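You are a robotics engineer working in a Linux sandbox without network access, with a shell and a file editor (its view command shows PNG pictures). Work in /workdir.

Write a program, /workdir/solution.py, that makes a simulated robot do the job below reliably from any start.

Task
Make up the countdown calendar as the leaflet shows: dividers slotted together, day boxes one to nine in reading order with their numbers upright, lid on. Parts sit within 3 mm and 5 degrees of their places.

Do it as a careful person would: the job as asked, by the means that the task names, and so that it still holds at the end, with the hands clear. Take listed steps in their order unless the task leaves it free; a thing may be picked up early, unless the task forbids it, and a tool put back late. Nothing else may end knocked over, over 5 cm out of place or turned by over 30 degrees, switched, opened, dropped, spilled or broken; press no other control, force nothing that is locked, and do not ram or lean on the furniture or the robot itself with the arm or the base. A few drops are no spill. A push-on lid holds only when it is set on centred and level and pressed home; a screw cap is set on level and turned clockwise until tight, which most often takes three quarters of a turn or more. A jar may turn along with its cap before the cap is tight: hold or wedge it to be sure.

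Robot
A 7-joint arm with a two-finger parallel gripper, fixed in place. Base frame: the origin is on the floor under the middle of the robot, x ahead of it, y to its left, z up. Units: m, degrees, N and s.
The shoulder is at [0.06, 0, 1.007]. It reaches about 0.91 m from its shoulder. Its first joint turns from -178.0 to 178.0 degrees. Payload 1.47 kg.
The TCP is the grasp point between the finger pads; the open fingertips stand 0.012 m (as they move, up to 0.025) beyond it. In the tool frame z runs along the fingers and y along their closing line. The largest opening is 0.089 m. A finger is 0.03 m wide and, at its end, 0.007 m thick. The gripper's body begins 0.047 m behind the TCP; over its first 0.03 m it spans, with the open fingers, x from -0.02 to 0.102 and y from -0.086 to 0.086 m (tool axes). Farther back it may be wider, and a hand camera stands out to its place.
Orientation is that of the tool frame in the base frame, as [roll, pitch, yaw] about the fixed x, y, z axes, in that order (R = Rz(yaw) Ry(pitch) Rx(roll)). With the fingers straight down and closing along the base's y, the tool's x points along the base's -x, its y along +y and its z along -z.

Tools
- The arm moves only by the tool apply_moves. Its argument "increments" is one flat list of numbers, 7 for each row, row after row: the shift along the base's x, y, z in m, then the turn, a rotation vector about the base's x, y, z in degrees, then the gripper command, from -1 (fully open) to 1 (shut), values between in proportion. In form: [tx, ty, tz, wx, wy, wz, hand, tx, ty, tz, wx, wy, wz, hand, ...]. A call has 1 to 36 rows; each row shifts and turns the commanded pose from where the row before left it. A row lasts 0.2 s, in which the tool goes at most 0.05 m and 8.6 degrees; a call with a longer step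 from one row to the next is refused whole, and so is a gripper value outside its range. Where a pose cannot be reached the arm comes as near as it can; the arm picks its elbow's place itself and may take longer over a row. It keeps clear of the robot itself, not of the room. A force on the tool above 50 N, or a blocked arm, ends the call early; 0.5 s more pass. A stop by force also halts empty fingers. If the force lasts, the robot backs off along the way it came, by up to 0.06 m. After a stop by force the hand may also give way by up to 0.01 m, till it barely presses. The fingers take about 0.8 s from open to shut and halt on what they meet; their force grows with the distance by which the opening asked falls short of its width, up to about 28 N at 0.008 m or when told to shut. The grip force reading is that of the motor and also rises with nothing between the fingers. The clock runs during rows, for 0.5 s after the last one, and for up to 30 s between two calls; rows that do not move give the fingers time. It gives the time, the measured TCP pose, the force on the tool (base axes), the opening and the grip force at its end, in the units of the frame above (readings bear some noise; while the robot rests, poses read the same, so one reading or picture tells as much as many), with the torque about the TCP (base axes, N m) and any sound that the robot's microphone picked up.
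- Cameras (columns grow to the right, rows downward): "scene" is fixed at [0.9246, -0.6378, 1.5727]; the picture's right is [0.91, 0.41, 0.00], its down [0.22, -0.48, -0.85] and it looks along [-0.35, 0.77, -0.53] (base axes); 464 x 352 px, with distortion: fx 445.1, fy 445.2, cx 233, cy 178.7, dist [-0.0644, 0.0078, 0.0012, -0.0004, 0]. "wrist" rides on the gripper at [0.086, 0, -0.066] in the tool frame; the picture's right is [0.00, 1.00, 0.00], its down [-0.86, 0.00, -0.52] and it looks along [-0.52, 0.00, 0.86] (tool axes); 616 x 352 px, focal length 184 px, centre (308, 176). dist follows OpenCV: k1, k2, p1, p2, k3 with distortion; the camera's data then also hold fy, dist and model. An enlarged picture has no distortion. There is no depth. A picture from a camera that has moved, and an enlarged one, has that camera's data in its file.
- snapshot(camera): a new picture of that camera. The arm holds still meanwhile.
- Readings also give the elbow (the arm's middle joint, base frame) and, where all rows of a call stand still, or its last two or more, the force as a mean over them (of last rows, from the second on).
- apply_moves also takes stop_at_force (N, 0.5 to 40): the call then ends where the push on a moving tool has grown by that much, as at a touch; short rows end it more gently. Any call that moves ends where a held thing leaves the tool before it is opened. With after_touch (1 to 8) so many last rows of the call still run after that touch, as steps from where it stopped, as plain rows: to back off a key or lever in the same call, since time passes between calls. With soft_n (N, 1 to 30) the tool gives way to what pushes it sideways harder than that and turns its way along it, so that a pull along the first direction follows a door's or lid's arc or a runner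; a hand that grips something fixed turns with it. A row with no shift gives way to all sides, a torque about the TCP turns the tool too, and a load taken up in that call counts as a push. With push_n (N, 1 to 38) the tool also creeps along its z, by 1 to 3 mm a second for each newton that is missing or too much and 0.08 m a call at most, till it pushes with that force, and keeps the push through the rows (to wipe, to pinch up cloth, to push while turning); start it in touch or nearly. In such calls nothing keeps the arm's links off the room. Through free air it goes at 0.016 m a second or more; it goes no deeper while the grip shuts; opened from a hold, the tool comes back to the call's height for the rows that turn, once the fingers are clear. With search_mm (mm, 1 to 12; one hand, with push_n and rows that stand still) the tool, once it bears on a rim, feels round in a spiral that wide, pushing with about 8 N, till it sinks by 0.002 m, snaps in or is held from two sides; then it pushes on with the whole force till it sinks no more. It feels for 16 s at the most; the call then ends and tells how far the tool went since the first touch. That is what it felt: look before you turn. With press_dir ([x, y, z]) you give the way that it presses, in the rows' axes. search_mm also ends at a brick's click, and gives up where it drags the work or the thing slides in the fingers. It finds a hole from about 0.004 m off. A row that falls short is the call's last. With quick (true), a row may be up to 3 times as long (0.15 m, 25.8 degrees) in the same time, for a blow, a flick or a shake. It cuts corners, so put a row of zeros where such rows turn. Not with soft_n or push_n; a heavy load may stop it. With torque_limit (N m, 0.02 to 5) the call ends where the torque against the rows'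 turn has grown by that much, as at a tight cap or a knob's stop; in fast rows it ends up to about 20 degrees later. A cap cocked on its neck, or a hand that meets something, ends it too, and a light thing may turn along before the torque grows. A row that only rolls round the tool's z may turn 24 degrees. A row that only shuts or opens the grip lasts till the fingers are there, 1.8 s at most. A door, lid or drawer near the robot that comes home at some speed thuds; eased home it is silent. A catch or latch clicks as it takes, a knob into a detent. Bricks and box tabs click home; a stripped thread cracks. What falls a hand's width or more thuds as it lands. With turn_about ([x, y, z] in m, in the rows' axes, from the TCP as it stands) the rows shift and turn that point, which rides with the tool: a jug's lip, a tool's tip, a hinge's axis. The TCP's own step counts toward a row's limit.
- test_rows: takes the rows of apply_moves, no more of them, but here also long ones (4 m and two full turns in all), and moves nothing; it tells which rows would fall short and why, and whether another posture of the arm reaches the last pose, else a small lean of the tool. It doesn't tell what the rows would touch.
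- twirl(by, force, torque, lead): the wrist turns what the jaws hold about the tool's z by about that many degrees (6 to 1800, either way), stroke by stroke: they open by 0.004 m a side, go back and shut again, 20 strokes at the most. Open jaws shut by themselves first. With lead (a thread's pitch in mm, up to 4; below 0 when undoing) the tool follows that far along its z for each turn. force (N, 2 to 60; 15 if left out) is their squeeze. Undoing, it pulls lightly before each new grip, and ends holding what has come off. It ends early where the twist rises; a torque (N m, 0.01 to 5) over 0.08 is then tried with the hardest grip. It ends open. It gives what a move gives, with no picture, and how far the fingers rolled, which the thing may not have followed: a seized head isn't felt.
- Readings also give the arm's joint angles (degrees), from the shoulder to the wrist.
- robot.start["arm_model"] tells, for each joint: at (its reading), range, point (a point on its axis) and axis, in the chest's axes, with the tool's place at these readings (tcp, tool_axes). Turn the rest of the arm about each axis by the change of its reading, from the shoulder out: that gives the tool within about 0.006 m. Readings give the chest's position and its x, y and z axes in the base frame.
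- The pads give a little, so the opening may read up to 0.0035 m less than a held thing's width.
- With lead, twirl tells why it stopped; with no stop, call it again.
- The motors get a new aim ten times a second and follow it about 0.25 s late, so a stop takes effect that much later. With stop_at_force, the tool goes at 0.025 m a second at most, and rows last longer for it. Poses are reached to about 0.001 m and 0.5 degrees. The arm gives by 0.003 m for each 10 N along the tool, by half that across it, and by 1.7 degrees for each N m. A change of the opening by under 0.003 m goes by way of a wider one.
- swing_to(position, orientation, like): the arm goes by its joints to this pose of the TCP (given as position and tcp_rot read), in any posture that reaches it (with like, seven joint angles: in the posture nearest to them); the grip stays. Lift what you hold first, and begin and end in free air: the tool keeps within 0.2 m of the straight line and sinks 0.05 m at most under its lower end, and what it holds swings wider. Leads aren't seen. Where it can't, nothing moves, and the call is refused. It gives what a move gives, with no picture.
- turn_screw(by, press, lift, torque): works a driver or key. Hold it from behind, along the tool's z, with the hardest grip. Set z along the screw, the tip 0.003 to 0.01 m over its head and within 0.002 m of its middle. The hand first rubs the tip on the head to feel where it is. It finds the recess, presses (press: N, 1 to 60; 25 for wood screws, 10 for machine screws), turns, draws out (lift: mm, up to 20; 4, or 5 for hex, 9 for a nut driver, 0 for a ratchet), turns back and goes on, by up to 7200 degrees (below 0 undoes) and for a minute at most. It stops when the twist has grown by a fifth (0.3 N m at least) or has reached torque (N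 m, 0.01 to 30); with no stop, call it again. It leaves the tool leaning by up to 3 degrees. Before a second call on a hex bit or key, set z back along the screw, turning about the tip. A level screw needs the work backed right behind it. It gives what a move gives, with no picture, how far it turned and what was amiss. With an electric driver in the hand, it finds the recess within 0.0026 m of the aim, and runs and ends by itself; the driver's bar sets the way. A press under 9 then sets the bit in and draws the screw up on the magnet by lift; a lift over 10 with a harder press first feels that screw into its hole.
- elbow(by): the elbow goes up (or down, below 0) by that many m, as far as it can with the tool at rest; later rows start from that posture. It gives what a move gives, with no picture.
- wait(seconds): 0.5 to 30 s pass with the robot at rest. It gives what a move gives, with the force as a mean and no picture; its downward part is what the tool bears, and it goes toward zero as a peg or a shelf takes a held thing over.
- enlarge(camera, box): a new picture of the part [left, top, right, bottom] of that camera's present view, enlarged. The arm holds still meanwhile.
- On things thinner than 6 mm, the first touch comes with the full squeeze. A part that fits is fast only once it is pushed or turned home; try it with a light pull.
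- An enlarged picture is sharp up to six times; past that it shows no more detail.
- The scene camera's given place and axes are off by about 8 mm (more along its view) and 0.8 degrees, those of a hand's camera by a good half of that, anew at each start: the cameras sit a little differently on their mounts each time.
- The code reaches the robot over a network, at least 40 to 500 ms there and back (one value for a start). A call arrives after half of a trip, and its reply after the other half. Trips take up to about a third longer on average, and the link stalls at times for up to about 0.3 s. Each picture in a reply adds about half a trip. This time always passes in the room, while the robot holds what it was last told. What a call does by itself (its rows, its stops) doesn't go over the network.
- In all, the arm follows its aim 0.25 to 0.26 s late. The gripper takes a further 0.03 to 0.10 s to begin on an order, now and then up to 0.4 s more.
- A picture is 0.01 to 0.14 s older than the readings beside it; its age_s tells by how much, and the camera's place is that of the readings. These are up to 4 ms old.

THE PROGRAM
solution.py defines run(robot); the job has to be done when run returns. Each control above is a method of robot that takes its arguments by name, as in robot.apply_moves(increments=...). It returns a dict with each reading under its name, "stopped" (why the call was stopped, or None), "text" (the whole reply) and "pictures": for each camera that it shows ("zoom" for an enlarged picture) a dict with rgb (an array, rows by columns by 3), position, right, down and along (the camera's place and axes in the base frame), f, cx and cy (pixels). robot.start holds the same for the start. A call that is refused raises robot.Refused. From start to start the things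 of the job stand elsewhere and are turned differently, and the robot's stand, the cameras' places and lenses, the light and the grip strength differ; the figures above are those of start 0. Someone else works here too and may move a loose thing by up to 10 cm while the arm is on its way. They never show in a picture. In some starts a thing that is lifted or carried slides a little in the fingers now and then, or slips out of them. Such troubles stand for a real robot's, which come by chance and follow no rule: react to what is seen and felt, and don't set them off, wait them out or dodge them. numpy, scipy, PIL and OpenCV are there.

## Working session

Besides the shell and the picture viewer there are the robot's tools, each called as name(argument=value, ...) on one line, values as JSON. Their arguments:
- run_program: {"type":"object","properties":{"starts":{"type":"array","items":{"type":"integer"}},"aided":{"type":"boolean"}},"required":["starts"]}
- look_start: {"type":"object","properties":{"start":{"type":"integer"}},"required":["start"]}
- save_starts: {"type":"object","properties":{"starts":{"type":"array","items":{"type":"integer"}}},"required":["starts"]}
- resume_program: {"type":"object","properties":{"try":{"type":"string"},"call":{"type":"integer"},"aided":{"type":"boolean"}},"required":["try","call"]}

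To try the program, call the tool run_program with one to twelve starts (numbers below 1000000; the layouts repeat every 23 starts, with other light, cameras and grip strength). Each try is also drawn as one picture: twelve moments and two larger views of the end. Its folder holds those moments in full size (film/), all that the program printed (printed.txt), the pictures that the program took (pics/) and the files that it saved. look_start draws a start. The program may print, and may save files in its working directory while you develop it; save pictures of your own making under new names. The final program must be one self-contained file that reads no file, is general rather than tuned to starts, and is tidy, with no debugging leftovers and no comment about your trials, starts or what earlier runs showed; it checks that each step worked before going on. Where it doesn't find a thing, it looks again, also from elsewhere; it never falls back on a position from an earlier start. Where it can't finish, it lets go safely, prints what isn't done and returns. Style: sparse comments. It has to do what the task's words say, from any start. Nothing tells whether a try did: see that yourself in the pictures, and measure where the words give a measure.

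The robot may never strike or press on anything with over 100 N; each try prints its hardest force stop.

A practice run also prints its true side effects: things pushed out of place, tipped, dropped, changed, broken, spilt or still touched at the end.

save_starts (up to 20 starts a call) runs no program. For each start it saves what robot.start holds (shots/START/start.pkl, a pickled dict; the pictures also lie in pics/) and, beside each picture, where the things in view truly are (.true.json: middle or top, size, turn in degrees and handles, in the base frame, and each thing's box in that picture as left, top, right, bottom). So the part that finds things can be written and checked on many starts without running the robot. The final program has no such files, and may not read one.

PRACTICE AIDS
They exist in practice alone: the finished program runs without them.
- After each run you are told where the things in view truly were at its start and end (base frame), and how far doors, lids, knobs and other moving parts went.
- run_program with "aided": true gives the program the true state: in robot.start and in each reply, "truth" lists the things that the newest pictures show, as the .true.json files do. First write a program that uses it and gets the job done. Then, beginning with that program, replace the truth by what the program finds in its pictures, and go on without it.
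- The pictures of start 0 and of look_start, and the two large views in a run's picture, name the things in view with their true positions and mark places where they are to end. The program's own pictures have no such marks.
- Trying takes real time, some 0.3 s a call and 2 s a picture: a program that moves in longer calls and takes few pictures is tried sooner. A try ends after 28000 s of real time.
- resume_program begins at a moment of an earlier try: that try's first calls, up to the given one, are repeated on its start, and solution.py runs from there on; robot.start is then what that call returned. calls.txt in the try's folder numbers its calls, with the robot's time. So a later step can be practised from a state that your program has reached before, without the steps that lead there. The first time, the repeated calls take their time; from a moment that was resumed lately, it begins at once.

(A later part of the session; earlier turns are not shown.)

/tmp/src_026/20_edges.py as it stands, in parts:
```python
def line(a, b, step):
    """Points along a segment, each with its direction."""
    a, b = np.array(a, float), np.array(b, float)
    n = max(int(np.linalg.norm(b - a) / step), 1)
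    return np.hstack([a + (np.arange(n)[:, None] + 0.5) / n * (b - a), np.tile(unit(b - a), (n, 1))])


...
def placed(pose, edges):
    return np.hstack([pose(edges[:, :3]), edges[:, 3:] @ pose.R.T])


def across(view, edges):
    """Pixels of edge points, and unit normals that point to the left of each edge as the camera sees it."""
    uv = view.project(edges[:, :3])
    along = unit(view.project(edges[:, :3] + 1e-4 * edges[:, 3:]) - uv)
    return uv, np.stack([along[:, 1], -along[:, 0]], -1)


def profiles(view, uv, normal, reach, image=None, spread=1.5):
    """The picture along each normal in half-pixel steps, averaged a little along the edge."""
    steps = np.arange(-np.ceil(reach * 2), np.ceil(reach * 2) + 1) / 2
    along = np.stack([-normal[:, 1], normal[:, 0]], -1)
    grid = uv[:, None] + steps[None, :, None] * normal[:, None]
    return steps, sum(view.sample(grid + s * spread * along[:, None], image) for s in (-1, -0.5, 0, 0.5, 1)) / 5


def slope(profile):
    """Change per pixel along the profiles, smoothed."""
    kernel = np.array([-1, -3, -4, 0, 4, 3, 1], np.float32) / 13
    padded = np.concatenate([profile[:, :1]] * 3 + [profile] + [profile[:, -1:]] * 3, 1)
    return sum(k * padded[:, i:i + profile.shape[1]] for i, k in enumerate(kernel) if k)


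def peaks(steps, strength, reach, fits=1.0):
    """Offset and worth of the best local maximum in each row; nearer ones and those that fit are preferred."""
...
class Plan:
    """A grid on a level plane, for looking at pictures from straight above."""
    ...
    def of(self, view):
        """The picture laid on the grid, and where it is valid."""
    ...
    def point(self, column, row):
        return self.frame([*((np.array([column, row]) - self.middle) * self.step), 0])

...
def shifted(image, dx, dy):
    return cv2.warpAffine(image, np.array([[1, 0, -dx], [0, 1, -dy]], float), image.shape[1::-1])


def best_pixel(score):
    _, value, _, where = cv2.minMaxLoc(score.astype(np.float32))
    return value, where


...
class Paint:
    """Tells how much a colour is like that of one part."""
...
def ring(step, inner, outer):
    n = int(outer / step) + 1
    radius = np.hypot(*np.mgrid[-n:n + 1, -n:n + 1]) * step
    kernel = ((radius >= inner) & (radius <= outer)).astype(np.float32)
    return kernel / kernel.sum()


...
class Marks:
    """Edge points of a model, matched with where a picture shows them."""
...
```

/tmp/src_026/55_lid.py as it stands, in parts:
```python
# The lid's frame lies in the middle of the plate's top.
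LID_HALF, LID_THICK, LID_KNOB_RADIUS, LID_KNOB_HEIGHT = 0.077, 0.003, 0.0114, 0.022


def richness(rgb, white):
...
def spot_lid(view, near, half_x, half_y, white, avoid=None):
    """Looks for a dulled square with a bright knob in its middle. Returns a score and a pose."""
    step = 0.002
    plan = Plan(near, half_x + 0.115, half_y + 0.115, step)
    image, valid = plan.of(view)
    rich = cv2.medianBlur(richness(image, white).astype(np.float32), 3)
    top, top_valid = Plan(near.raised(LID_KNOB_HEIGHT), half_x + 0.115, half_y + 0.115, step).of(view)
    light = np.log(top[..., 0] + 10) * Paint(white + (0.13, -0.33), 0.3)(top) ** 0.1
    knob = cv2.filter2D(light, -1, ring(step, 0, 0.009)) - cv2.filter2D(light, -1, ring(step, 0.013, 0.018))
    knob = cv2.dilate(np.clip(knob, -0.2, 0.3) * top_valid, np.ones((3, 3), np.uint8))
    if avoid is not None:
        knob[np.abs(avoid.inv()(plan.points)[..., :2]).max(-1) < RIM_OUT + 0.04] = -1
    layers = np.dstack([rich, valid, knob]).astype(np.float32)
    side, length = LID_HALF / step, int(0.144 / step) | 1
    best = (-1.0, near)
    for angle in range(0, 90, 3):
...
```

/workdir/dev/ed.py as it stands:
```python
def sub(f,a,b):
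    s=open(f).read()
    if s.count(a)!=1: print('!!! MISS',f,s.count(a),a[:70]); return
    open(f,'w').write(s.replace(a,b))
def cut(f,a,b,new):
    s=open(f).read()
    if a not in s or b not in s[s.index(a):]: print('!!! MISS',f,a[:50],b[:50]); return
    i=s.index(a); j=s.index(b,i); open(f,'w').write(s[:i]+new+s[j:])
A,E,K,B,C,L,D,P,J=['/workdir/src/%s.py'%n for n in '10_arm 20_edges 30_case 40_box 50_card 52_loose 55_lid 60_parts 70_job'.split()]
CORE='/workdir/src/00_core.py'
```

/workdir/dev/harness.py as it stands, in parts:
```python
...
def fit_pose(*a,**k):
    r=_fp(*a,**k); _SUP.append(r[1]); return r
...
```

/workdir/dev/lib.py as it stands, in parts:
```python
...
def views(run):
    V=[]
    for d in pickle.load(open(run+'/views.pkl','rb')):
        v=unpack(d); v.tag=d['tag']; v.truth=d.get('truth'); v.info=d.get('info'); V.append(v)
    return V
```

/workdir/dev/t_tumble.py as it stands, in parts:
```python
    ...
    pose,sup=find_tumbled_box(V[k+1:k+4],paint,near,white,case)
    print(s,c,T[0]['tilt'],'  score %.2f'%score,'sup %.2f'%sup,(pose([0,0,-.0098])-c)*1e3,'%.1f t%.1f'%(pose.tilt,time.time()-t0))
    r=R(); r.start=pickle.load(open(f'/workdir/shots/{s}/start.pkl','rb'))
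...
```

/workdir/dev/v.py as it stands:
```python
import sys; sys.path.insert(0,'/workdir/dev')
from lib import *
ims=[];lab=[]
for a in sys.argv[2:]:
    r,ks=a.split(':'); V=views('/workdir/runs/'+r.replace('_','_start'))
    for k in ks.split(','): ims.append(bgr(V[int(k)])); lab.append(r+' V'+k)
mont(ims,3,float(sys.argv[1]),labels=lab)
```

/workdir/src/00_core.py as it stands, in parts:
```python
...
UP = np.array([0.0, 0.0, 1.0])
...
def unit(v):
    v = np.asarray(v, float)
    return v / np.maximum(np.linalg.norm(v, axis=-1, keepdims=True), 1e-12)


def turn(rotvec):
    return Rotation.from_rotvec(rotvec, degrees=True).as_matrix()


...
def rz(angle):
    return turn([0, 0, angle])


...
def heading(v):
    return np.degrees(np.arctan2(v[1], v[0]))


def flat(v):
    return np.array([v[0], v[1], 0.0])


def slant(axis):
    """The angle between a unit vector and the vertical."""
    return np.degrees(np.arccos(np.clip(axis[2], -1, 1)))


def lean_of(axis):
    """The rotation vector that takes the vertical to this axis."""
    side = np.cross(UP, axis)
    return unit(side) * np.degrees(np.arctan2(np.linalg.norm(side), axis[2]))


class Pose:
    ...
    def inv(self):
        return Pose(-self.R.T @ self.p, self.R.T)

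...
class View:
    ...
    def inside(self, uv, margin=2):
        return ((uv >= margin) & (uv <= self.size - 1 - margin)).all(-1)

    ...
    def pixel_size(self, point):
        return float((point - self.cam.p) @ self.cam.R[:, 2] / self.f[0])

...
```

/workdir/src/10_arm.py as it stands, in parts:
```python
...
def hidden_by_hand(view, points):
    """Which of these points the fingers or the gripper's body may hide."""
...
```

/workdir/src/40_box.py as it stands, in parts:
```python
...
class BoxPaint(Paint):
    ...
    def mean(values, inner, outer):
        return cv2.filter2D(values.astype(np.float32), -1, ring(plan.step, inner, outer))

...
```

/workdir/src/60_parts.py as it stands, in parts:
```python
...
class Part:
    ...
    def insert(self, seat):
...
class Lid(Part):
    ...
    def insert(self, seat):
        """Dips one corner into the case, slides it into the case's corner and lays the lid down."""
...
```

View /tmp/m.png

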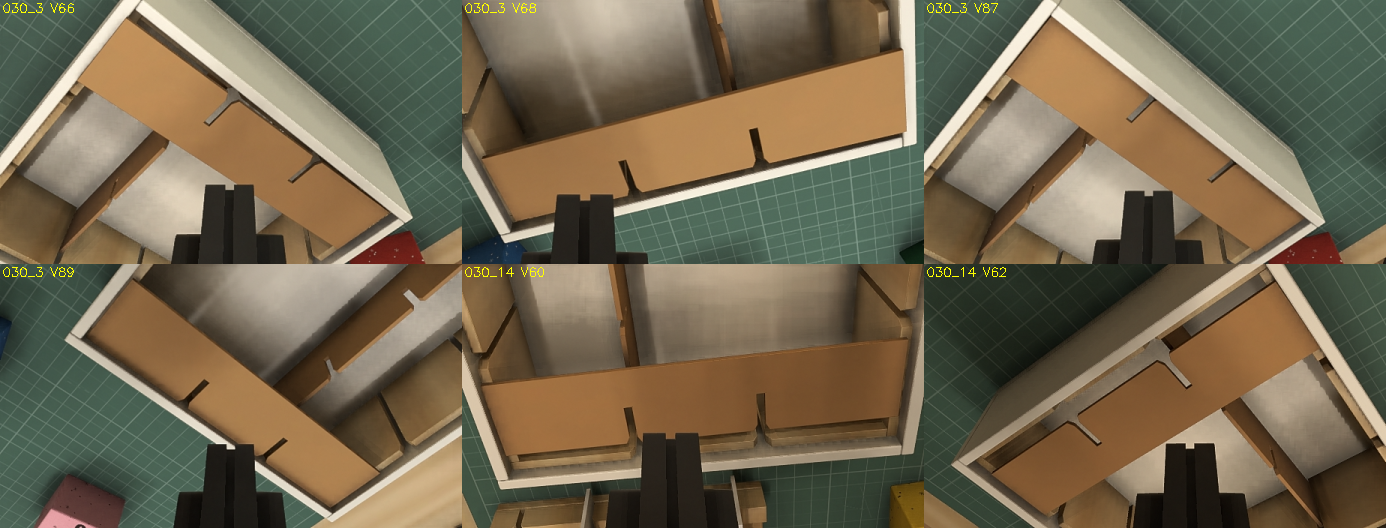

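```bash
cd /workdir && for s in 9 3 14 16 22 20; do grep -A1 '^== lid' runs/030_start$s/log.txt | tail -2 | cut -c1-420; done; cat dev/lib.py; cat src/40_box.py | sed -n 1,219p
```

```text
== lid [485.8 314.8 750.2] V98 3 {'name': 'calendar lid', 'centre': [0.543, 0.276, 0.798], 'size': [0.154, 0.154, 0.025], 'yaw': 100.0, 'tilt': 26, 'foot_top_z': [0.748, 0.849]}
V101 3
== lid [329.1 387.8 750.8] V123 3 {'name': 'calendar lid', 'centre': [0.37, 0.326, 0.814], 'size': [0.154, 0.154, 0.025], 'yaw': 33.0, 'tilt': 6, 'foot_top_z': [0.792, 0.837]}
V126 3
== lid [534.2 214.0 750.6] V103 3 {'name': 'calendar lid', 'centre': [0.601, 0.164, 0.793], 'size': [0.154, 0.154, 0.025], 'yaw': -26.0, 'tilt': 20, 'foot_top_z': [0.748, 0.838]}
V106 3
== lid [461.8 377.6 750.2] V78 3 {'name': 'calendar lid', 'centre': [0.532, 0.332, 0.799], 'size': [0.154, 0.154, 0.025], 'yaw': 94.0, 'tilt': 21, 'foot_top_z': [0.748, 0.85]}
V81 3
== lid [538.7 345.5 750.3] V76 3 {'name': 'calendar lid', 'centre': [0.601, 0.306, 0.76], 'size': [0.154, 0.154, 0.025], 'yaw': -155.0, 'tilt': 0, 'foot_top_z': [0.748, 0.773]}
V79 3
== lid [713.8 308.1 750.4] V85 3 {'name': 'calendar lid', 'centre': [0.798, 0.352, 0.752], 'size': [0.154, 0.154, 0.025], 'yaw': 47.0, 'tilt': 0, 'foot_top_z': [0.74, 0.765]}
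V88 3
import glob,pickle,sys,json,os
sys.path.insert(0,'/workdir/dev')
from mont import mont
for _f in sorted(glob.glob('/workdir/src/*.py')): exec(compile(open(_f).read(),_f,'exec'))
np.set_printoptions(precision=2,suppress=True,linewidth=200)
def unpack(d,mount=None):
    if 'png' in d: d['rgb']=cv2.imdecode(d['png'],1)
    v=View(d)
    if d.get('tool') is not None:
        v.tool=Pose(*d['tool']); v.opening=d['opening']
        if mount is not None: v.cam=v.tool@mount
        elif 'cam' in d: v.cam=Pose(*d['cam'])
    return v
def bgr(v): return np.ascontiguousarray(np.clip(v.rgb if hasattr(v,'rgb') else v,0,255).astype(np.uint8)[...,::-1])
def draw(im,uv,col=(0,0,255),s=1):
    for p in np.reshape(uv,(-1,2)):
        if np.all(np.abs(p)<5000): cv2.circle(im,(int(round((p[0]+.5)*s-.5)),int(round((p[1]+.5)*s-.5))),0 if s==1 else 1,col,-1)
    return im
def dataset(run):
    D=pickle.load(open(run+'/data.pkl','rb'));c=pickle.load(open(run+'/cal.pkl','rb'))
    M=Pose(*c['M']);V=[]
    for d in D['views']:
        v=unpack(d,M);v.tag=d['tag'];v.at=d.get('at');v.truth=d.get('truth');V.append(v)
    return V,D['truth'],Pose(*c['C']),c['white'],Pose(*c['board'])
def views(run):
    V=[]
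    for d in pickle.load(open(run+'/views.pkl','rb')):
        v=unpack(d); v.tag=d['tag']; v.truth=d.get('truth'); v.info=d.get('info'); V.append(v)
    return V


# A box's frame lies in the middle of its top, with the number toward -y, upright as seen from there.
BOX_HALF, BOX_HEIGHT, BOX_ROUND, KNOB_RADIUS, KNOB_HEIGHT = 0.0228, 0.032, 0.0015, 0.0064, 0.012
KNOB_AT, BOX_MIDDLE = np.array([0, 0.002, 0]), -BOX_HEIGHT / 2 * UP
BOX_TINTS = {1: (1.06, -0.63), 2: (0.0, 0.04), 3: (-0.66, 0.05), 4: (0.17, -1.17), 5: (-0.56, 0.72),
             6: (0.32, -0.04), 7: (-1.09, 0.59), 8: (0.53, -1.18), 9: (0.36, 0.48)}
BOX_TOLERANCE = {1: 0.28, 2: 0.12, 3: 0.20, 4: 0.22, 5: 0.25, 6: 0.14, 7: 0.28, 8: 0.24, 9: 0.25}
WHITE_BOX, DARK_INK, WOOD_TINT = 2, (2, 4, 6), (0.2, -0.45)


class BoxPaint(Paint):
    def __init__(self, number, white, saturation=1.0):
        super().__init__(white + saturation * np.array(BOX_TINTS[number]), BOX_TOLERANCE[number])
        self.number, self.wood = number, Paint(white + WOOD_TINT, 0.25)


def spot_box(views, paint, plan, count=3, doubt=0.0):
    """The likeliest places of a box on this grid, best first, each with its score."""
    def mean(values, inner, outer):
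        return cv2.filter2D(values.astype(np.float32), -1, ring(plan.step, inner, outer))

    total, weight = 0.0, 1e-6
    for view in views:
        image, valid = plan.of(view)
        like, wood = paint(image) * valid, paint.wood(image) * valid
        cover = mean(valid, 0, 0.022)
        body = mean(like, 0.008, 0.021) / np.maximum(cover, 0.6)
        around = mean(like, 0.040, 0.052) / np.maximum(mean(valid, 0.040, 0.052), 0.3)
        light = like * np.log(image.max(-1) + 10)
        inner, outer = (mean(light, *radii) / (mean(like, *radii) + 1e-5) for radii in ((0.008, 0.021), (0.040, 0.052)))
        around *= np.clip(1.3 - 3 * (inner - outer), 0.3, 1)
        knob = np.clip(2 * (mean(wood, 0, 0.007) - mean(wood, 0.014, 0.024)), 0, 0.6)
        w = np.clip(cover * 2 - 1, 0, 1) * unit(view.cam.p - plan.points)[..., 2] ** 6
        total, weight = total + w * (body * (1 + knob) - 1.5 * around), weight + w
    score = (total / (weight + 0.01) - doubt).astype(np.float32)
    found = []
    for _ in range(count):
        value, where = best_pixel(score)
        found.append((value, plan.point(*where)))
        cv2.circle(score, where, int(0.04 / plan.step), -1, -1)
    return found


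def box_outline(eye):
    """Edges of a box seen from this point: its outline, the creases within, and the knob's outline.

    The paint lies to the left of each edge."""
    vertex = corners(BOX_HALF - BOX_ROUND, BOX_HALF - BOX_ROUND, BOX_ROUND - BOX_HEIGHT, -BOX_ROUND)
    faces = [(1, 5, 7, 3), (0, 2, 6, 4), (0, 4, 5, 1), (4, 6, 7, 5), (6, 2, 3, 7), (2, 0, 1, 3)]
    sides = {}
    for face in faces:
        a, b, c = vertex[list(face[:3])]
        normal = unit(np.cross(b - a, c - b))
        sides.update({(face[i - 1], face[i]): (normal @ unit(eye - a), normal) for i in range(4)})
    outline, creases = [], [np.zeros((0, 6))]
    for (a, b), (facing, normal) in sides.items():
        along = unit(vertex[b] - vertex[a])
        ends = vertex[[a, b]] + 0.0015 * np.outer([1, -1], along)
        if facing > 0 >= sides[b, a][0]:
            outline.append(line(*ends + BOX_ROUND * unit(np.cross(along, eye - ends[0])), 0.0017))
        elif a < b and min(facing, sides[b, a][0]) > 0.12:
            creases.append(line(*ends + BOX_ROUND * unit(normal + sides[b, a][1]), 0.0025))
    angle = np.radians(np.arange(0, 360, 12))
    out = np.column_stack([np.cos(angle), np.sin(angle), 0 * angle])
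    height = np.where(out @ (eye - KNOB_AT) > KNOB_RADIUS, 0, KNOB_HEIGHT)
    knob = np.hstack([KNOB_AT + KNOB_RADIUS * out + height[:, None] * UP, np.cross(out, UP)])
    return np.vstack(outline), np.vstack(creases), knob if unit(eye)[2] > 0.5 else knob[:0]


def behind_knob(eye, points):
    axis = KNOB_AT + np.linspace(0, KNOB_HEIGHT, 6)[:, None] * UP - eye
    rays = unit(points - eye)
    miss = np.linalg.norm(np.cross(rays[:, None], axis[None]), axis=-1).min(1)
    return (miss < KNOB_RADIUS + 0.0015) & (eye[2] > -0.01)


def box_marks(view, box, reach, paint, hidden=None, knob=True):
    eye = box.inv()(view.cam.p)
    parts = box_outline(eye)
    model = np.vstack(parts)
    kind = np.repeat([0, 1, 2], [len(part) for part in parts])
    edges = placed(box, model)
    uv, normal = across(view, edges)
    ok = view.inside(uv, 3) & ~hidden_by_hand(view, edges[:, :3])
    ok &= np.where(kind == 2, knob, ~behind_knob(eye, model[:, :3]))
    if hidden is not None:
        ok &= ~hidden(edges[:, :3])
    model, kind, uv, normal = model[ok], kind[ok], uv[ok], normal[ok]
    if not ok.any():
        return Marks(view, model[:, :3], uv, normal, np.zeros(0))
    size = view.pixel_size(box.p)
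    pixels = max(reach / size, 1.2)
    steps, profile = profiles(view, uv, normal, pixels + 4, spread=max(1.5, 0.0005 / size))
    contrast = np.linalg.norm(slope(profile), axis=-1) / np.sqrt(profile.mean(-1) + 20)
    like = np.pad(paint(profile), ((0, 0), (6, 6)), mode="edge")
    left, right = like[:, 12:], like[:, :-12]
    fits = np.where(kind[:, None] == 1, np.minimum(left, right) * 0.8, left * (1.15 - right))
    fits = cv2.blur(fits, (7, 1))
    offset, height = peaks(steps, contrast, pixels, fits)
    weight = np.clip(height / 0.25, 0, 1) * np.choose(kind, [1, 0.7, 2])
    return Marks(view, model[:, :3], uv + offset[:, None] * normal, normal, weight)


def fit_box(views, box, paint, prior=(4, 4, 3, 6, 6, 6), reaches=(0.004, 0.0025, 0.0015, 0.001, 0.0007),
            axes=np.eye(3), **options):
    return fit_pose(lambda pose, reach: [box_marks(view, pose, reach, paint, **options) for view in views],
                    box, reaches, prior, axes)


def number_by_colour(view, box, white, depth=0.0):
    colours = view.sample(view.project(box(square(0.016 - depth / 4, -depth, 0.002)[:, :3])))
    return max(BOX_TINTS, key=lambda number: np.median(BoxPaint(number, white)(colours)))


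def ink_by_side(view, box, paint):
    """How much ink lies where the number would be, for each quarter turn of the box."""
    plan = Plan(box, 0.024, 0.024, 0.0004)
    image, valid = plan.of(view)
    light = -np.log(image.max(-1) + 10) if paint.number in DARK_INK else np.log(image.min(-1) + 10)
    ink = np.clip(cv2.morphologyEx(light, cv2.MORPH_TOPHAT, np.ones((13, 13), np.uint8)) / 0.35 - 0.7, 0, 1)
    shares = []
    for quarter in range(4):
        frame = (box @ Pose(R=rz(90 * quarter))).inv()
        points = frame(plan.points.reshape(-1, 3))
        patch = (np.abs(points[:, 0]) < 0.0042) & (np.abs(points[:, 1] + 0.0155) < 0.0055) & valid.ravel()
        patch[patch] = ~behind_knob(frame(view.cam.p), points[patch])
        shares.append(float(ink.ravel()[patch].sum() / max(patch.sum(), 250)))
    return np.array(shares)


def find_box(view, paint, near, spread, **options):
    """An upright or leaning box close to a point on its top. Returns its pose and the support that it has."""
    plan = Plan(Pose(near), spread + 0.04, spread + 0.04, 0.001)
    image, valid = plan.of(view)
    like = (paint(image) - 0.4) * valid
    found = []
    for angle in range(0, 90, 5):
        turned, point = plan.turned(like.astype(np.float32), angle)
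        inner = cv2.blur(turned, (45, 45)) * 45 ** 2
        outer = cv2.blur(turned, (57, 57)) * 57 ** 2 - inner
        score = inner - 0.7 * outer - 2 * cv2.blur(turned, (13, 13)) * 13 ** 2
        value, where = best_pixel(score[30:-30, 30:-30])
        found.append((value, angle, point(where[0] + 30, where[1] + 30)))
    _, angle, middle = max(found, key=lambda f: f[0])
    rough = (5, 5, 2, 0.1, 0.1, 6), (0.005, 0.003, 0.002)
    box, _ = fit_box([view], Pose(middle, rz(angle)), paint, *rough, knob=False, **options)
    box = box @ Pose(R=rz(90 * np.argmax(ink_by_side(view, box, paint))))
    fits = []
    for lean in [np.zeros(3)] + [13 * rz(a)[:, 0] for a in range(0, 360, 60)]:
        start, _ = fit_box([view], box.moved(spin=lean), paint, *rough, **options)
        fits.append(fit_box([view], start, paint, reaches=(0.002, 0.0015, 0.001, 0.0007), **options))
    box, support = max(fits, key=lambda fit: fit[1] - 0.001 * fit[0].tilt)
    ink = ink_by_side(view, box, paint)
    return box, support * (ink[0] > max(0.12, 1.5 * ink[1:].max()))


def climb(score, pose, steps):
    """Shifts and turns a pose about its origin for as long as that raises the score."""
    best = score(pose)
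    for size in steps:
        moves = [(size * e[:3], 2500 * size * e[3:]) for e in np.vstack([np.eye(6), -np.eye(6)])]
        for _ in range(4):
            start = best
            for move in moves:
                trial = pose.moved(*move)
                best, pose = max((best, pose), (score(trial), trial), key=lambda f: f[0])
            if best == start:
                break
    return best, pose


def silhouette(view, points, shrink=1):
    hull = cv2.convexHull((16 * (view.project(points) + 0.5) / shrink - 8).astype(np.int32))
    return cv2.fillConvexPoly(np.zeros(view.size[::-1] // shrink, np.uint8), hull, 1, shift=4)


def find_tumbled_box(views, paint, near, white, case):
    """A box in any attitude, from pictures taken from several sides. Which side bears the number stays open."""
    # Faces in deep shade show no colour, so dark pixels count neither for nor against the box.
    gains = [paint(view.rgb) - 0.4 * np.clip(view.rgb.max(-1) / 30 - 0.6, 0.15, 1) for view in views]
    if paint.number == WHITE_BOX:
        walls = case(corners(RIM_OUT, RIM_OUT, -CASE_HEIGHT, 0))
        gains = [np.where(silhouette(view, walls), np.minimum(gain, -0.02), gain) for view, gain in zip(views, gains)]
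    grid = near + np.mgrid[-0.04:0.04:0.002, -0.04:0.04:0.002, -0.03:0.06:0.002].reshape(3, -1).T
    votes = sum(view.sample(view.project(grid), cv2.GaussianBlur(gain, (0, 0), 0.014 / view.pixel_size(near)))
                for view, gain in zip(views, gains))
    middle = grid[votes.argmax()]
    gains = [cv2.resize(gain, view.size // 2, interpolation=cv2.INTER_AREA) * view.pixel_size(near) ** 2
             for view, gain in zip(views, gains)]
    body = corners(BOX_HALF - 0.0005, BOX_HALF - 0.0005, 0.0005 - BOX_HEIGHT / 2, BOX_HEIGHT / 2 - 0.0005)

    def cover(pose):
        return sum(gain[silhouette(view, pose(body), 2) > 0].sum() for view, gain in zip(views, gains))

    starts = []
    for tilt in range(0, 91, 30):
        attitudes = [rz(azimuth) @ turn([tilt, 0, 0]) @ rz(spin) for spin in range(0, 90, 15)
                     for azimuth in np.arange(0, 360, 15 / max(np.sin(np.radians(tilt)), 0.04))]
        starts += sorted((Pose(middle, R) for R in attitudes), key=cover)[-6 if tilt else -2:]
    starts = sorted((climb(cover, start, (0.004, 0.002, 0.001)) for start in starts), key=lambda f: f[0])[-6:]
    box, support = max((fit_box(views, start @ Pose(-BOX_MIDDLE), paint, knob=False) for _, start in starts),
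                       key=lambda fit: fit[1])
    if number_by_colour(views[0], box, white, BOX_HEIGHT / 2) != paint.number:
        return box, 0.0
    flipped = box @ Pose(2 * BOX_MIDDLE, turn([180, 0, 0]))
    return max((box, flipped), key=lambda pose: sum(knob_signs(view, pose, white) for view in views)), support


def knob_signs(view, box, white):
    """What the picture says for or against a wooden knob on this box's top."""
    eye = box.inv()(view.cam.p)
    if unit(eye)[2] < -0.25:
        return 0.0
    axis = np.linspace(0.7, 1, 4)[:, None] * KNOB_HEIGHT * UP
    side = unit(np.cross(UP, eye))
    knob, left, right = (view.sample(view.project(box(axis + s * 0.012 * side))) for s in (0, 1, -1))
    apart = np.minimum(*(np.linalg.norm(np.log(knob + 10) - np.log(beside + 10), axis=1) for beside in (left, right)))
    return float(np.mean(np.minimum(apart, 0.5) * Paint(white + WOOD_TINT, 0.4)(knob))) - 0.1
```

```bash
cd /workdir && python dev/v.py 0.72 030_9:98,99,100,101,102,103 030_3:123,124,125,126,127,128 030_16:78,79,80
```

```text
(no output)
```

View /tmp/m.png

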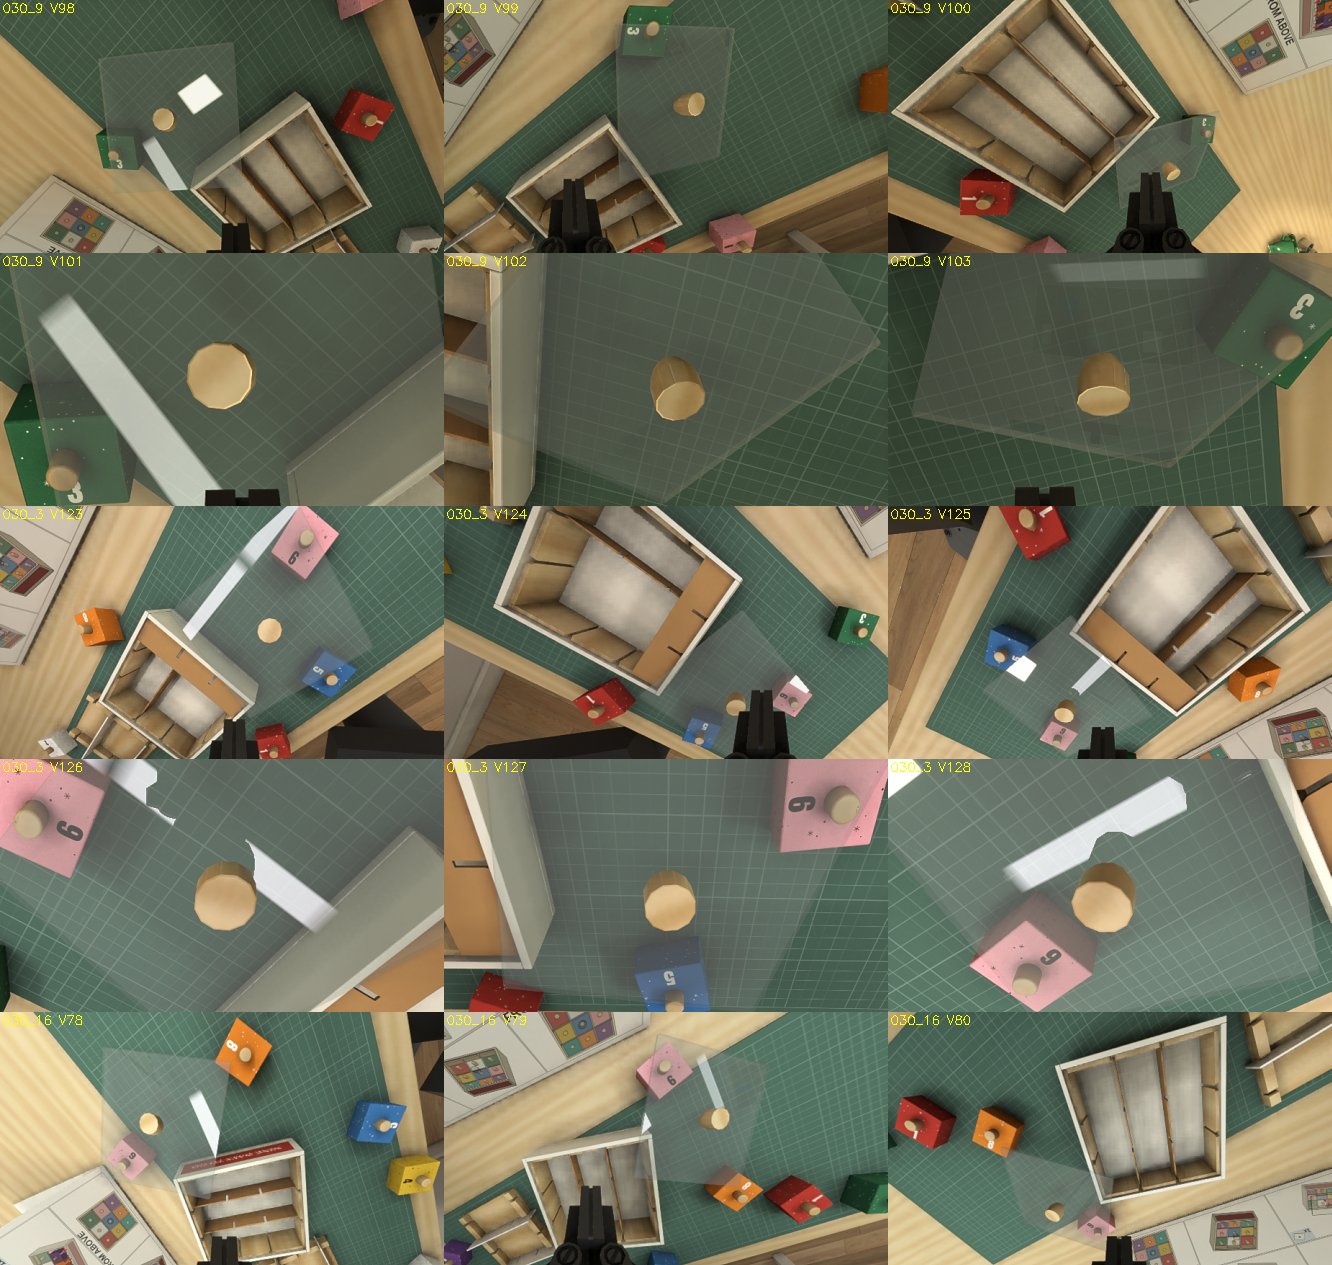

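```bash
cd /workdir && cp -r src /tmp/src_030 && cat >> src/55_lid.py <<'EOF'


def spot_leaning_knob(views, near, white):
    """The middle of the likeliest knob at any height above this point, and its score."""
    best = (0.0, near)
    for height in np.arange(0.004, 0.1, 0.004):
        plan = Plan(Pose(near + height * UP), 0.16, 0.16, 0.002)
        scores = []
        for view in views:
            image, valid = plan.of(view)
            wood = cv2.filter2D(Paint(white + KNOB_TINT, 0.3)(image), -1, ring(plan.step, 0, 0.01))
            light = cv2.blur(np.log(image + 10), (3, 3))
            apart = [np.linalg.norm(light - shifted(light, *10 * rz(a)[:2, 0]), axis=-1) for a in range(0, 360, 45)]
            scores.append(np.where(valid, wood * np.minimum(np.array(apart) / 0.4, 1).mean(0) ** 2, 0.3))
        value, where = best_pixel(np.mean(scores, 0)[12:-12, 12:-12])
        best = max(best, (value, plan.point(where[0] + 12, where[1] + 12)), key=lambda f: f[0])
    return best


def knob_outline_marks(view, lid, reach):
    """The rim of the knob's top, its two flanks and the near half of its foot."""
    eye = lid.inv()(view.cam.p)
    out = np.array([rz(angle)[:, 0] for angle in range(0, 360, 8)])
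    foot = np.hstack([LID_KNOB_RADIUS * out, np.cross(UP, out)])
    flanks = LID_KNOB_RADIUS * np.outer([1, -1], unit(np.cross(UP, eye)))
    model = [foot + [0, 0, LID_KNOB_HEIGHT, 0, 0, 0], foot[out @ eye > LID_KNOB_RADIUS]]
    if slant(unit(eye)) > 15:
        model += [line(flank, flank + LID_KNOB_HEIGHT * UP, 0.003) for flank in flanks]
    model = np.vstack(model)
    edges = placed(lid, model)
    uv, normal = across(view, edges)
    pixels = max(reach / view.pixel_size(lid.p), 1.2)
    steps, profile = profiles(view, uv, normal, pixels + 2)
    offset, height = peaks(steps, np.linalg.norm(slope(profile), axis=-1) / np.sqrt(profile.mean(-1) + 20), pixels)
    weight = np.clip(height / 0.3, 0, 1) * view.inside(uv, 4) * ~hidden_by_hand(view, edges[:, :3])
    return Marks(view, model[:, :3], uv + offset[:, None] * normal, normal, weight)


def fit_leaning_lid(views, middle):
    """Place and tilt from the knob alone; a corner is taken to point downhill. Returns the pose and its support."""
    def fit(lean):
        return fit_pose(lambda pose, reach: [knob_outline_marks(view, pose, reach) for view in views],
                        Pose(middle, turn(lean)) @ Pose(-LID_KNOB_HEIGHT / 2 * UP),
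                        (0.004, 0.003, 0.002, 0.0015, 0.001), (3, 3, 3, 8, 8, 8))

    lid, support = max(map(fit, [np.zeros(3)] + [22 * rz(a)[:, 0] for a in range(0, 360, 60)]), key=lambda f: f[1])
    axis = lid.R[:, 2]
    return Pose(lid.p, turn(lean_of(axis)) @ rz(heading(axis) + 45)), support
EOF
cat > /tmp/e.py <<'EOF'
import sys; sys.path.insert(0,'/workdir/dev')
from ed import *
sub(D,"0.077, 0.003, 0.0114, 0.022\n","0.077, 0.003, 0.0114, 0.022\nKNOB_TINT = (0.13, -0.33)\n")
sub(D,"Paint(white + (0.13, -0.33), 0.3)","Paint(white + KNOB_TINT, 0.3)")
EOF
python /tmp/e.py
cat > dev/t_leanlid.py <<'EOF'
import sys,re,time; sys.path.insert(0,'/workdir/dev')
from lib import *
ims=[]
for s in (9,3,14,16,22,20):
    run='/workdir/runs/030_start%d'%s; V=views(run)
    l=[x for x in open(run+'/log.txt') if x.startswith('== lid [')][-1]
    near=np.array(list(map(float,l.split('[')[1].split(']')[0].split())))/1e3
    t=eval(l[l.index('{'):]); white=V[-1].info['white']; board=Pose(*V[-1].info['board'])
    t0=time.time()
    sc,mid=spot_leaning_knob(V[-6:-3],flat(near)+board.p[2]*UP,white); t1=time.time()
    lid,sup=fit_leaning_lid(V[-3:],mid)
    lid2,sup2=fit_leaning_lid(V[-6:-3],mid)
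    print(s,'score %.2f'%sc,(mid-t['centre'])*1e3,'fit',(lid([0,0,.0095])-t['centre'])*1e3,'tilt %.1f/%s sup %.2f'%(lid.tilt,t['tilt'],sup),'| wide',(lid2([0,0,.0095])-t['centre'])*1e3,'%.1f sup %.2f'%(lid2.tilt,sup2),'axes %.1f'%np.degrees(np.arccos(lid.R[:,2]@lid2.R[:,2])),'%.1fs %.1fs'%(t1-t0,time.time()-t1))
EOF
python dev/t_leanlid.py
```

```text
9 score 0.98 [ 0.8 -3.2  5.2] fit [ 1.89 -2.24  0.45] tilt 14.0/26 sup 0.62 | wide [-0.28 -2.92  4.01] 9.4 sup 0.44 axes 4.7 2.0s 1.0s
3 score 0.90 [-0.9  -2.2  -6.16] fit [-0.49 -3.57 -7.11] tilt 21.6/6 sup 0.52 | wide [-0.23  0.15  0.37] 6.0 sup 0.64 axes 24.6 2.1s 1.0s
14 score 1.00 [ 1.2  -0.    6.63] fit [ 0.5  -0.05 -0.02] tilt 20.0/20 sup 0.70 | wide [ 0.56  0.2  -0.03] 20.4 sup 0.66 axes 1.0 2.8s 1.2s
16 score 0.99 [ 1.8  -0.4   4.18] fit [ 0.41 -0.04 -0.77] tilt 21.2/21 sup 0.76 | wide [ 0.53  0.27 -0.7 ] 21.4 sup 0.64 axes 0.5 2.8s 0.8s
22 score 0.97 [-0.3   1.5   7.28] fit [-0.13 -0.48  0.36] tilt 2.4/0 sup 0.71 | wide [ 0.39 -2.16  0.5 ] 9.3 sup 0.56 axes 8.5 2.9s 1.2s
20 score 0.87 [-12.2   -5.9   11.46] fit [-10.62  -4.95  11.18] tilt 31.9/0 sup 0.31 | wide [-13.27  -5.92   9.44] 31.3 sup 0.32 axes 51.6 2.6s 0.9s
```

```bash
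cd /workdir && python dev/v.py 0.72 030_20:85,86,87,88,89,90 030_16:81,82,83 030_22:79,80,81
```

```text
(no output)
```

View /tmp/m.png

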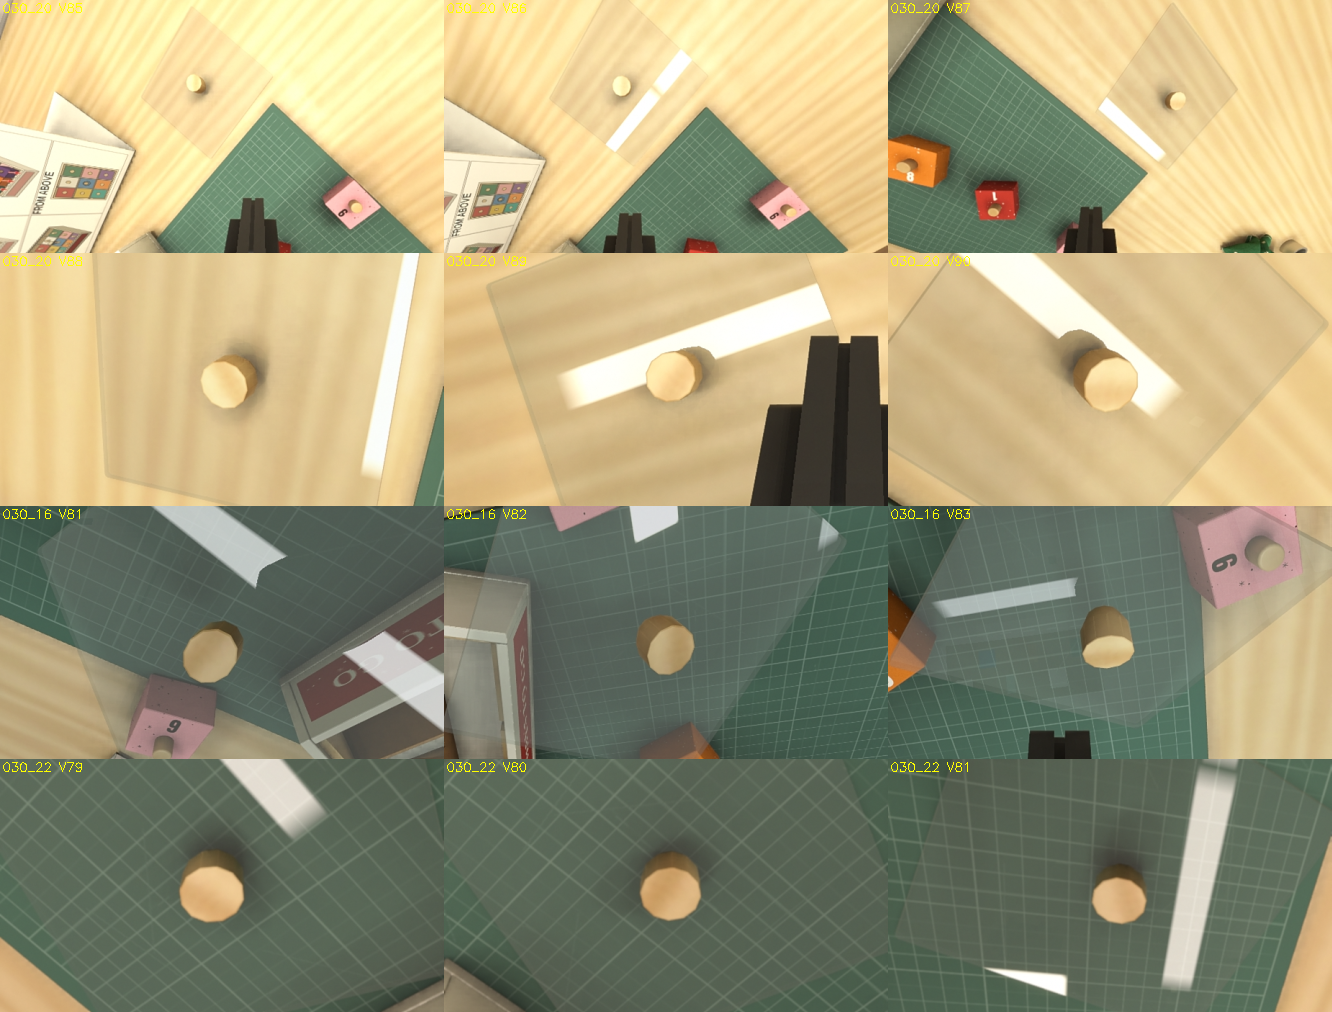

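```bash
cd /workdir && cat > /tmp/e.py <<'EOF'
import sys; sys.path.insert(0,'/workdir/dev')
from ed import *
cut(D,"def spot_leaning_knob","def knob_outline_marks",'''def spot_knob_top(views, near, spread, depth, white):
    """The likeliest place in space of a bright wooden disc as wide as the knob, and its score."""
    best, step = (0.0, near), 0.001 if spread < 0.05 else 0.002
    for height in np.arange(-depth, depth, 2 * step):
        plan = Plan(Pose(near + height * UP), spread, spread, step)
        score = 0.0
        for view in views:
            image, valid = plan.of(view)
            wood = cv2.filter2D(Paint(white + KNOB_TINT, 0.35)(image), -1, ring(step, 0, 0.009))
            light = np.log(image[..., 0] + 10)
            ways = [rz(angle)[:2, 0] / step for angle in range(0, 360, 30)]
            falls = np.array([shifted(light, *0.0085 * way) - shifted(light, *0.014 * way) for way in ways])
            score += np.where(valid, wood * np.clip(falls / 0.25, 0, 1).mean(0), 0.3) / len(views)
        rim = int(0.016 / step)
        value, where = best_pixel(score[rim:-rim, rim:-rim])
        best = max(best, (value, plan.point(where[0] + rim, where[1] + rim)), key=lambda f: f[0])
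    return best


''')
cut(D,"def fit_leaning_lid","    axis = lid.R",'''def fit_leaning_lid(views, top):
    """Place and tilt from the knob alone; a corner is taken to point downhill. Returns the pose and its support."""
    def fit(lean):
        return fit_pose(lambda pose, reach: [knob_outline_marks(view, pose, reach) for view in views],
                        Pose(top, turn(lean)) @ Pose(-LID_KNOB_HEIGHT * UP), (0.003, 0.002, 0.0015, 0.001), (3, 3, 3, 8, 8, 8))

    leans = [np.zeros(3)] + [tilt * rz(a)[:, 0] for tilt in (14, 28) for a in range(0, 360, 45)]
    lid, support = max(map(fit, leans), key=lambda f: f[1])
''')
EOF
python /tmp/e.py
cat > dev/t_leanlid.py <<'EOF'
import sys,re,time; sys.path.insert(0,'/workdir/dev')
from lib import *
ims=[]
for s in (9,3,14,16,22,20):
    run='/workdir/runs/030_start%d'%s; V=views(run)
    l=[x for x in open(run+'/log.txt') if x.startswith('== lid [')][-1]
    near=np.array(list(map(float,l.split('[')[1].split(']')[0].split())))/1e3
    t=eval(l[l.index('{'):]); white=V[-1].info['white']; board=Pose(*V[-1].info['board'])
    t0=time.time()
    sc,mid=spot_knob_top(V[-6:-3],flat(near)+(board.p[2]+0.055)*UP,0.17,0.045,white); t1=time.time()
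    sc2,top=spot_knob_top(V[-3:],mid,0.03,0.016,white)
    lid,sup=fit_leaning_lid(V[-3:],top)
    print(s,'score %.2f %.2f'%(sc,sc2),(mid-lid([0,0,.022]))*1e3,(top-lid([0,0,.022]))*1e3,'fit',(lid([0,0,.0095])-t['centre'])*1e3,'tilt %.1f/%s sup %.2f'%(lid.tilt,t['tilt'],sup),'%.1fs %.1fs'%(t1-t0,time.time()-t1))
EOF
python dev/t_leanlid.py
```

```text
9 score 0.91 0.93 [0.97 1.18 0.03] [-0.03  0.18  0.03] fit [-0.26  0.74 -0.04] tilt 26.3/26 sup 0.72 2.5s 1.8s
3 score 0.76 0.99 [-1.76 -1.46 -1.17] [ 1.24 -0.46 -1.17] fit [-0.22  0.03  0.58] tilt 6.1/6 sup 0.74 2.3s 1.5s
14 score 0.96 0.99 [-0.41  0.97  0.9 ] [ 0.59 -0.03 -1.1 ] fit [0.51 0.06 0.  ] tilt 20.3/20 sup 0.71 2.4s 1.6s
16 score 0.97 0.99 [-1.8   0.87  3.32] [ 0.2  -0.13 -0.68] fit [ 0.46 -0.15 -0.83] tilt 20.7/21 sup 0.76 2.6s 1.8s
22 score 0.99 1.00 [-0.69  1.71  0.42] [1.31 1.71 0.42] fit [ 0.47 -0.16  0.36] tilt 0.5/0 sup 0.77 2.4s 1.8s
20 score 0.55 0.64 [-0.39  0.35 -2.24] [ 0.61 -0.65 -0.24] fit [ 0.37 -0.68 -0.8 ] tilt 2.1/0 sup 0.73 2.6s 2.1s
```

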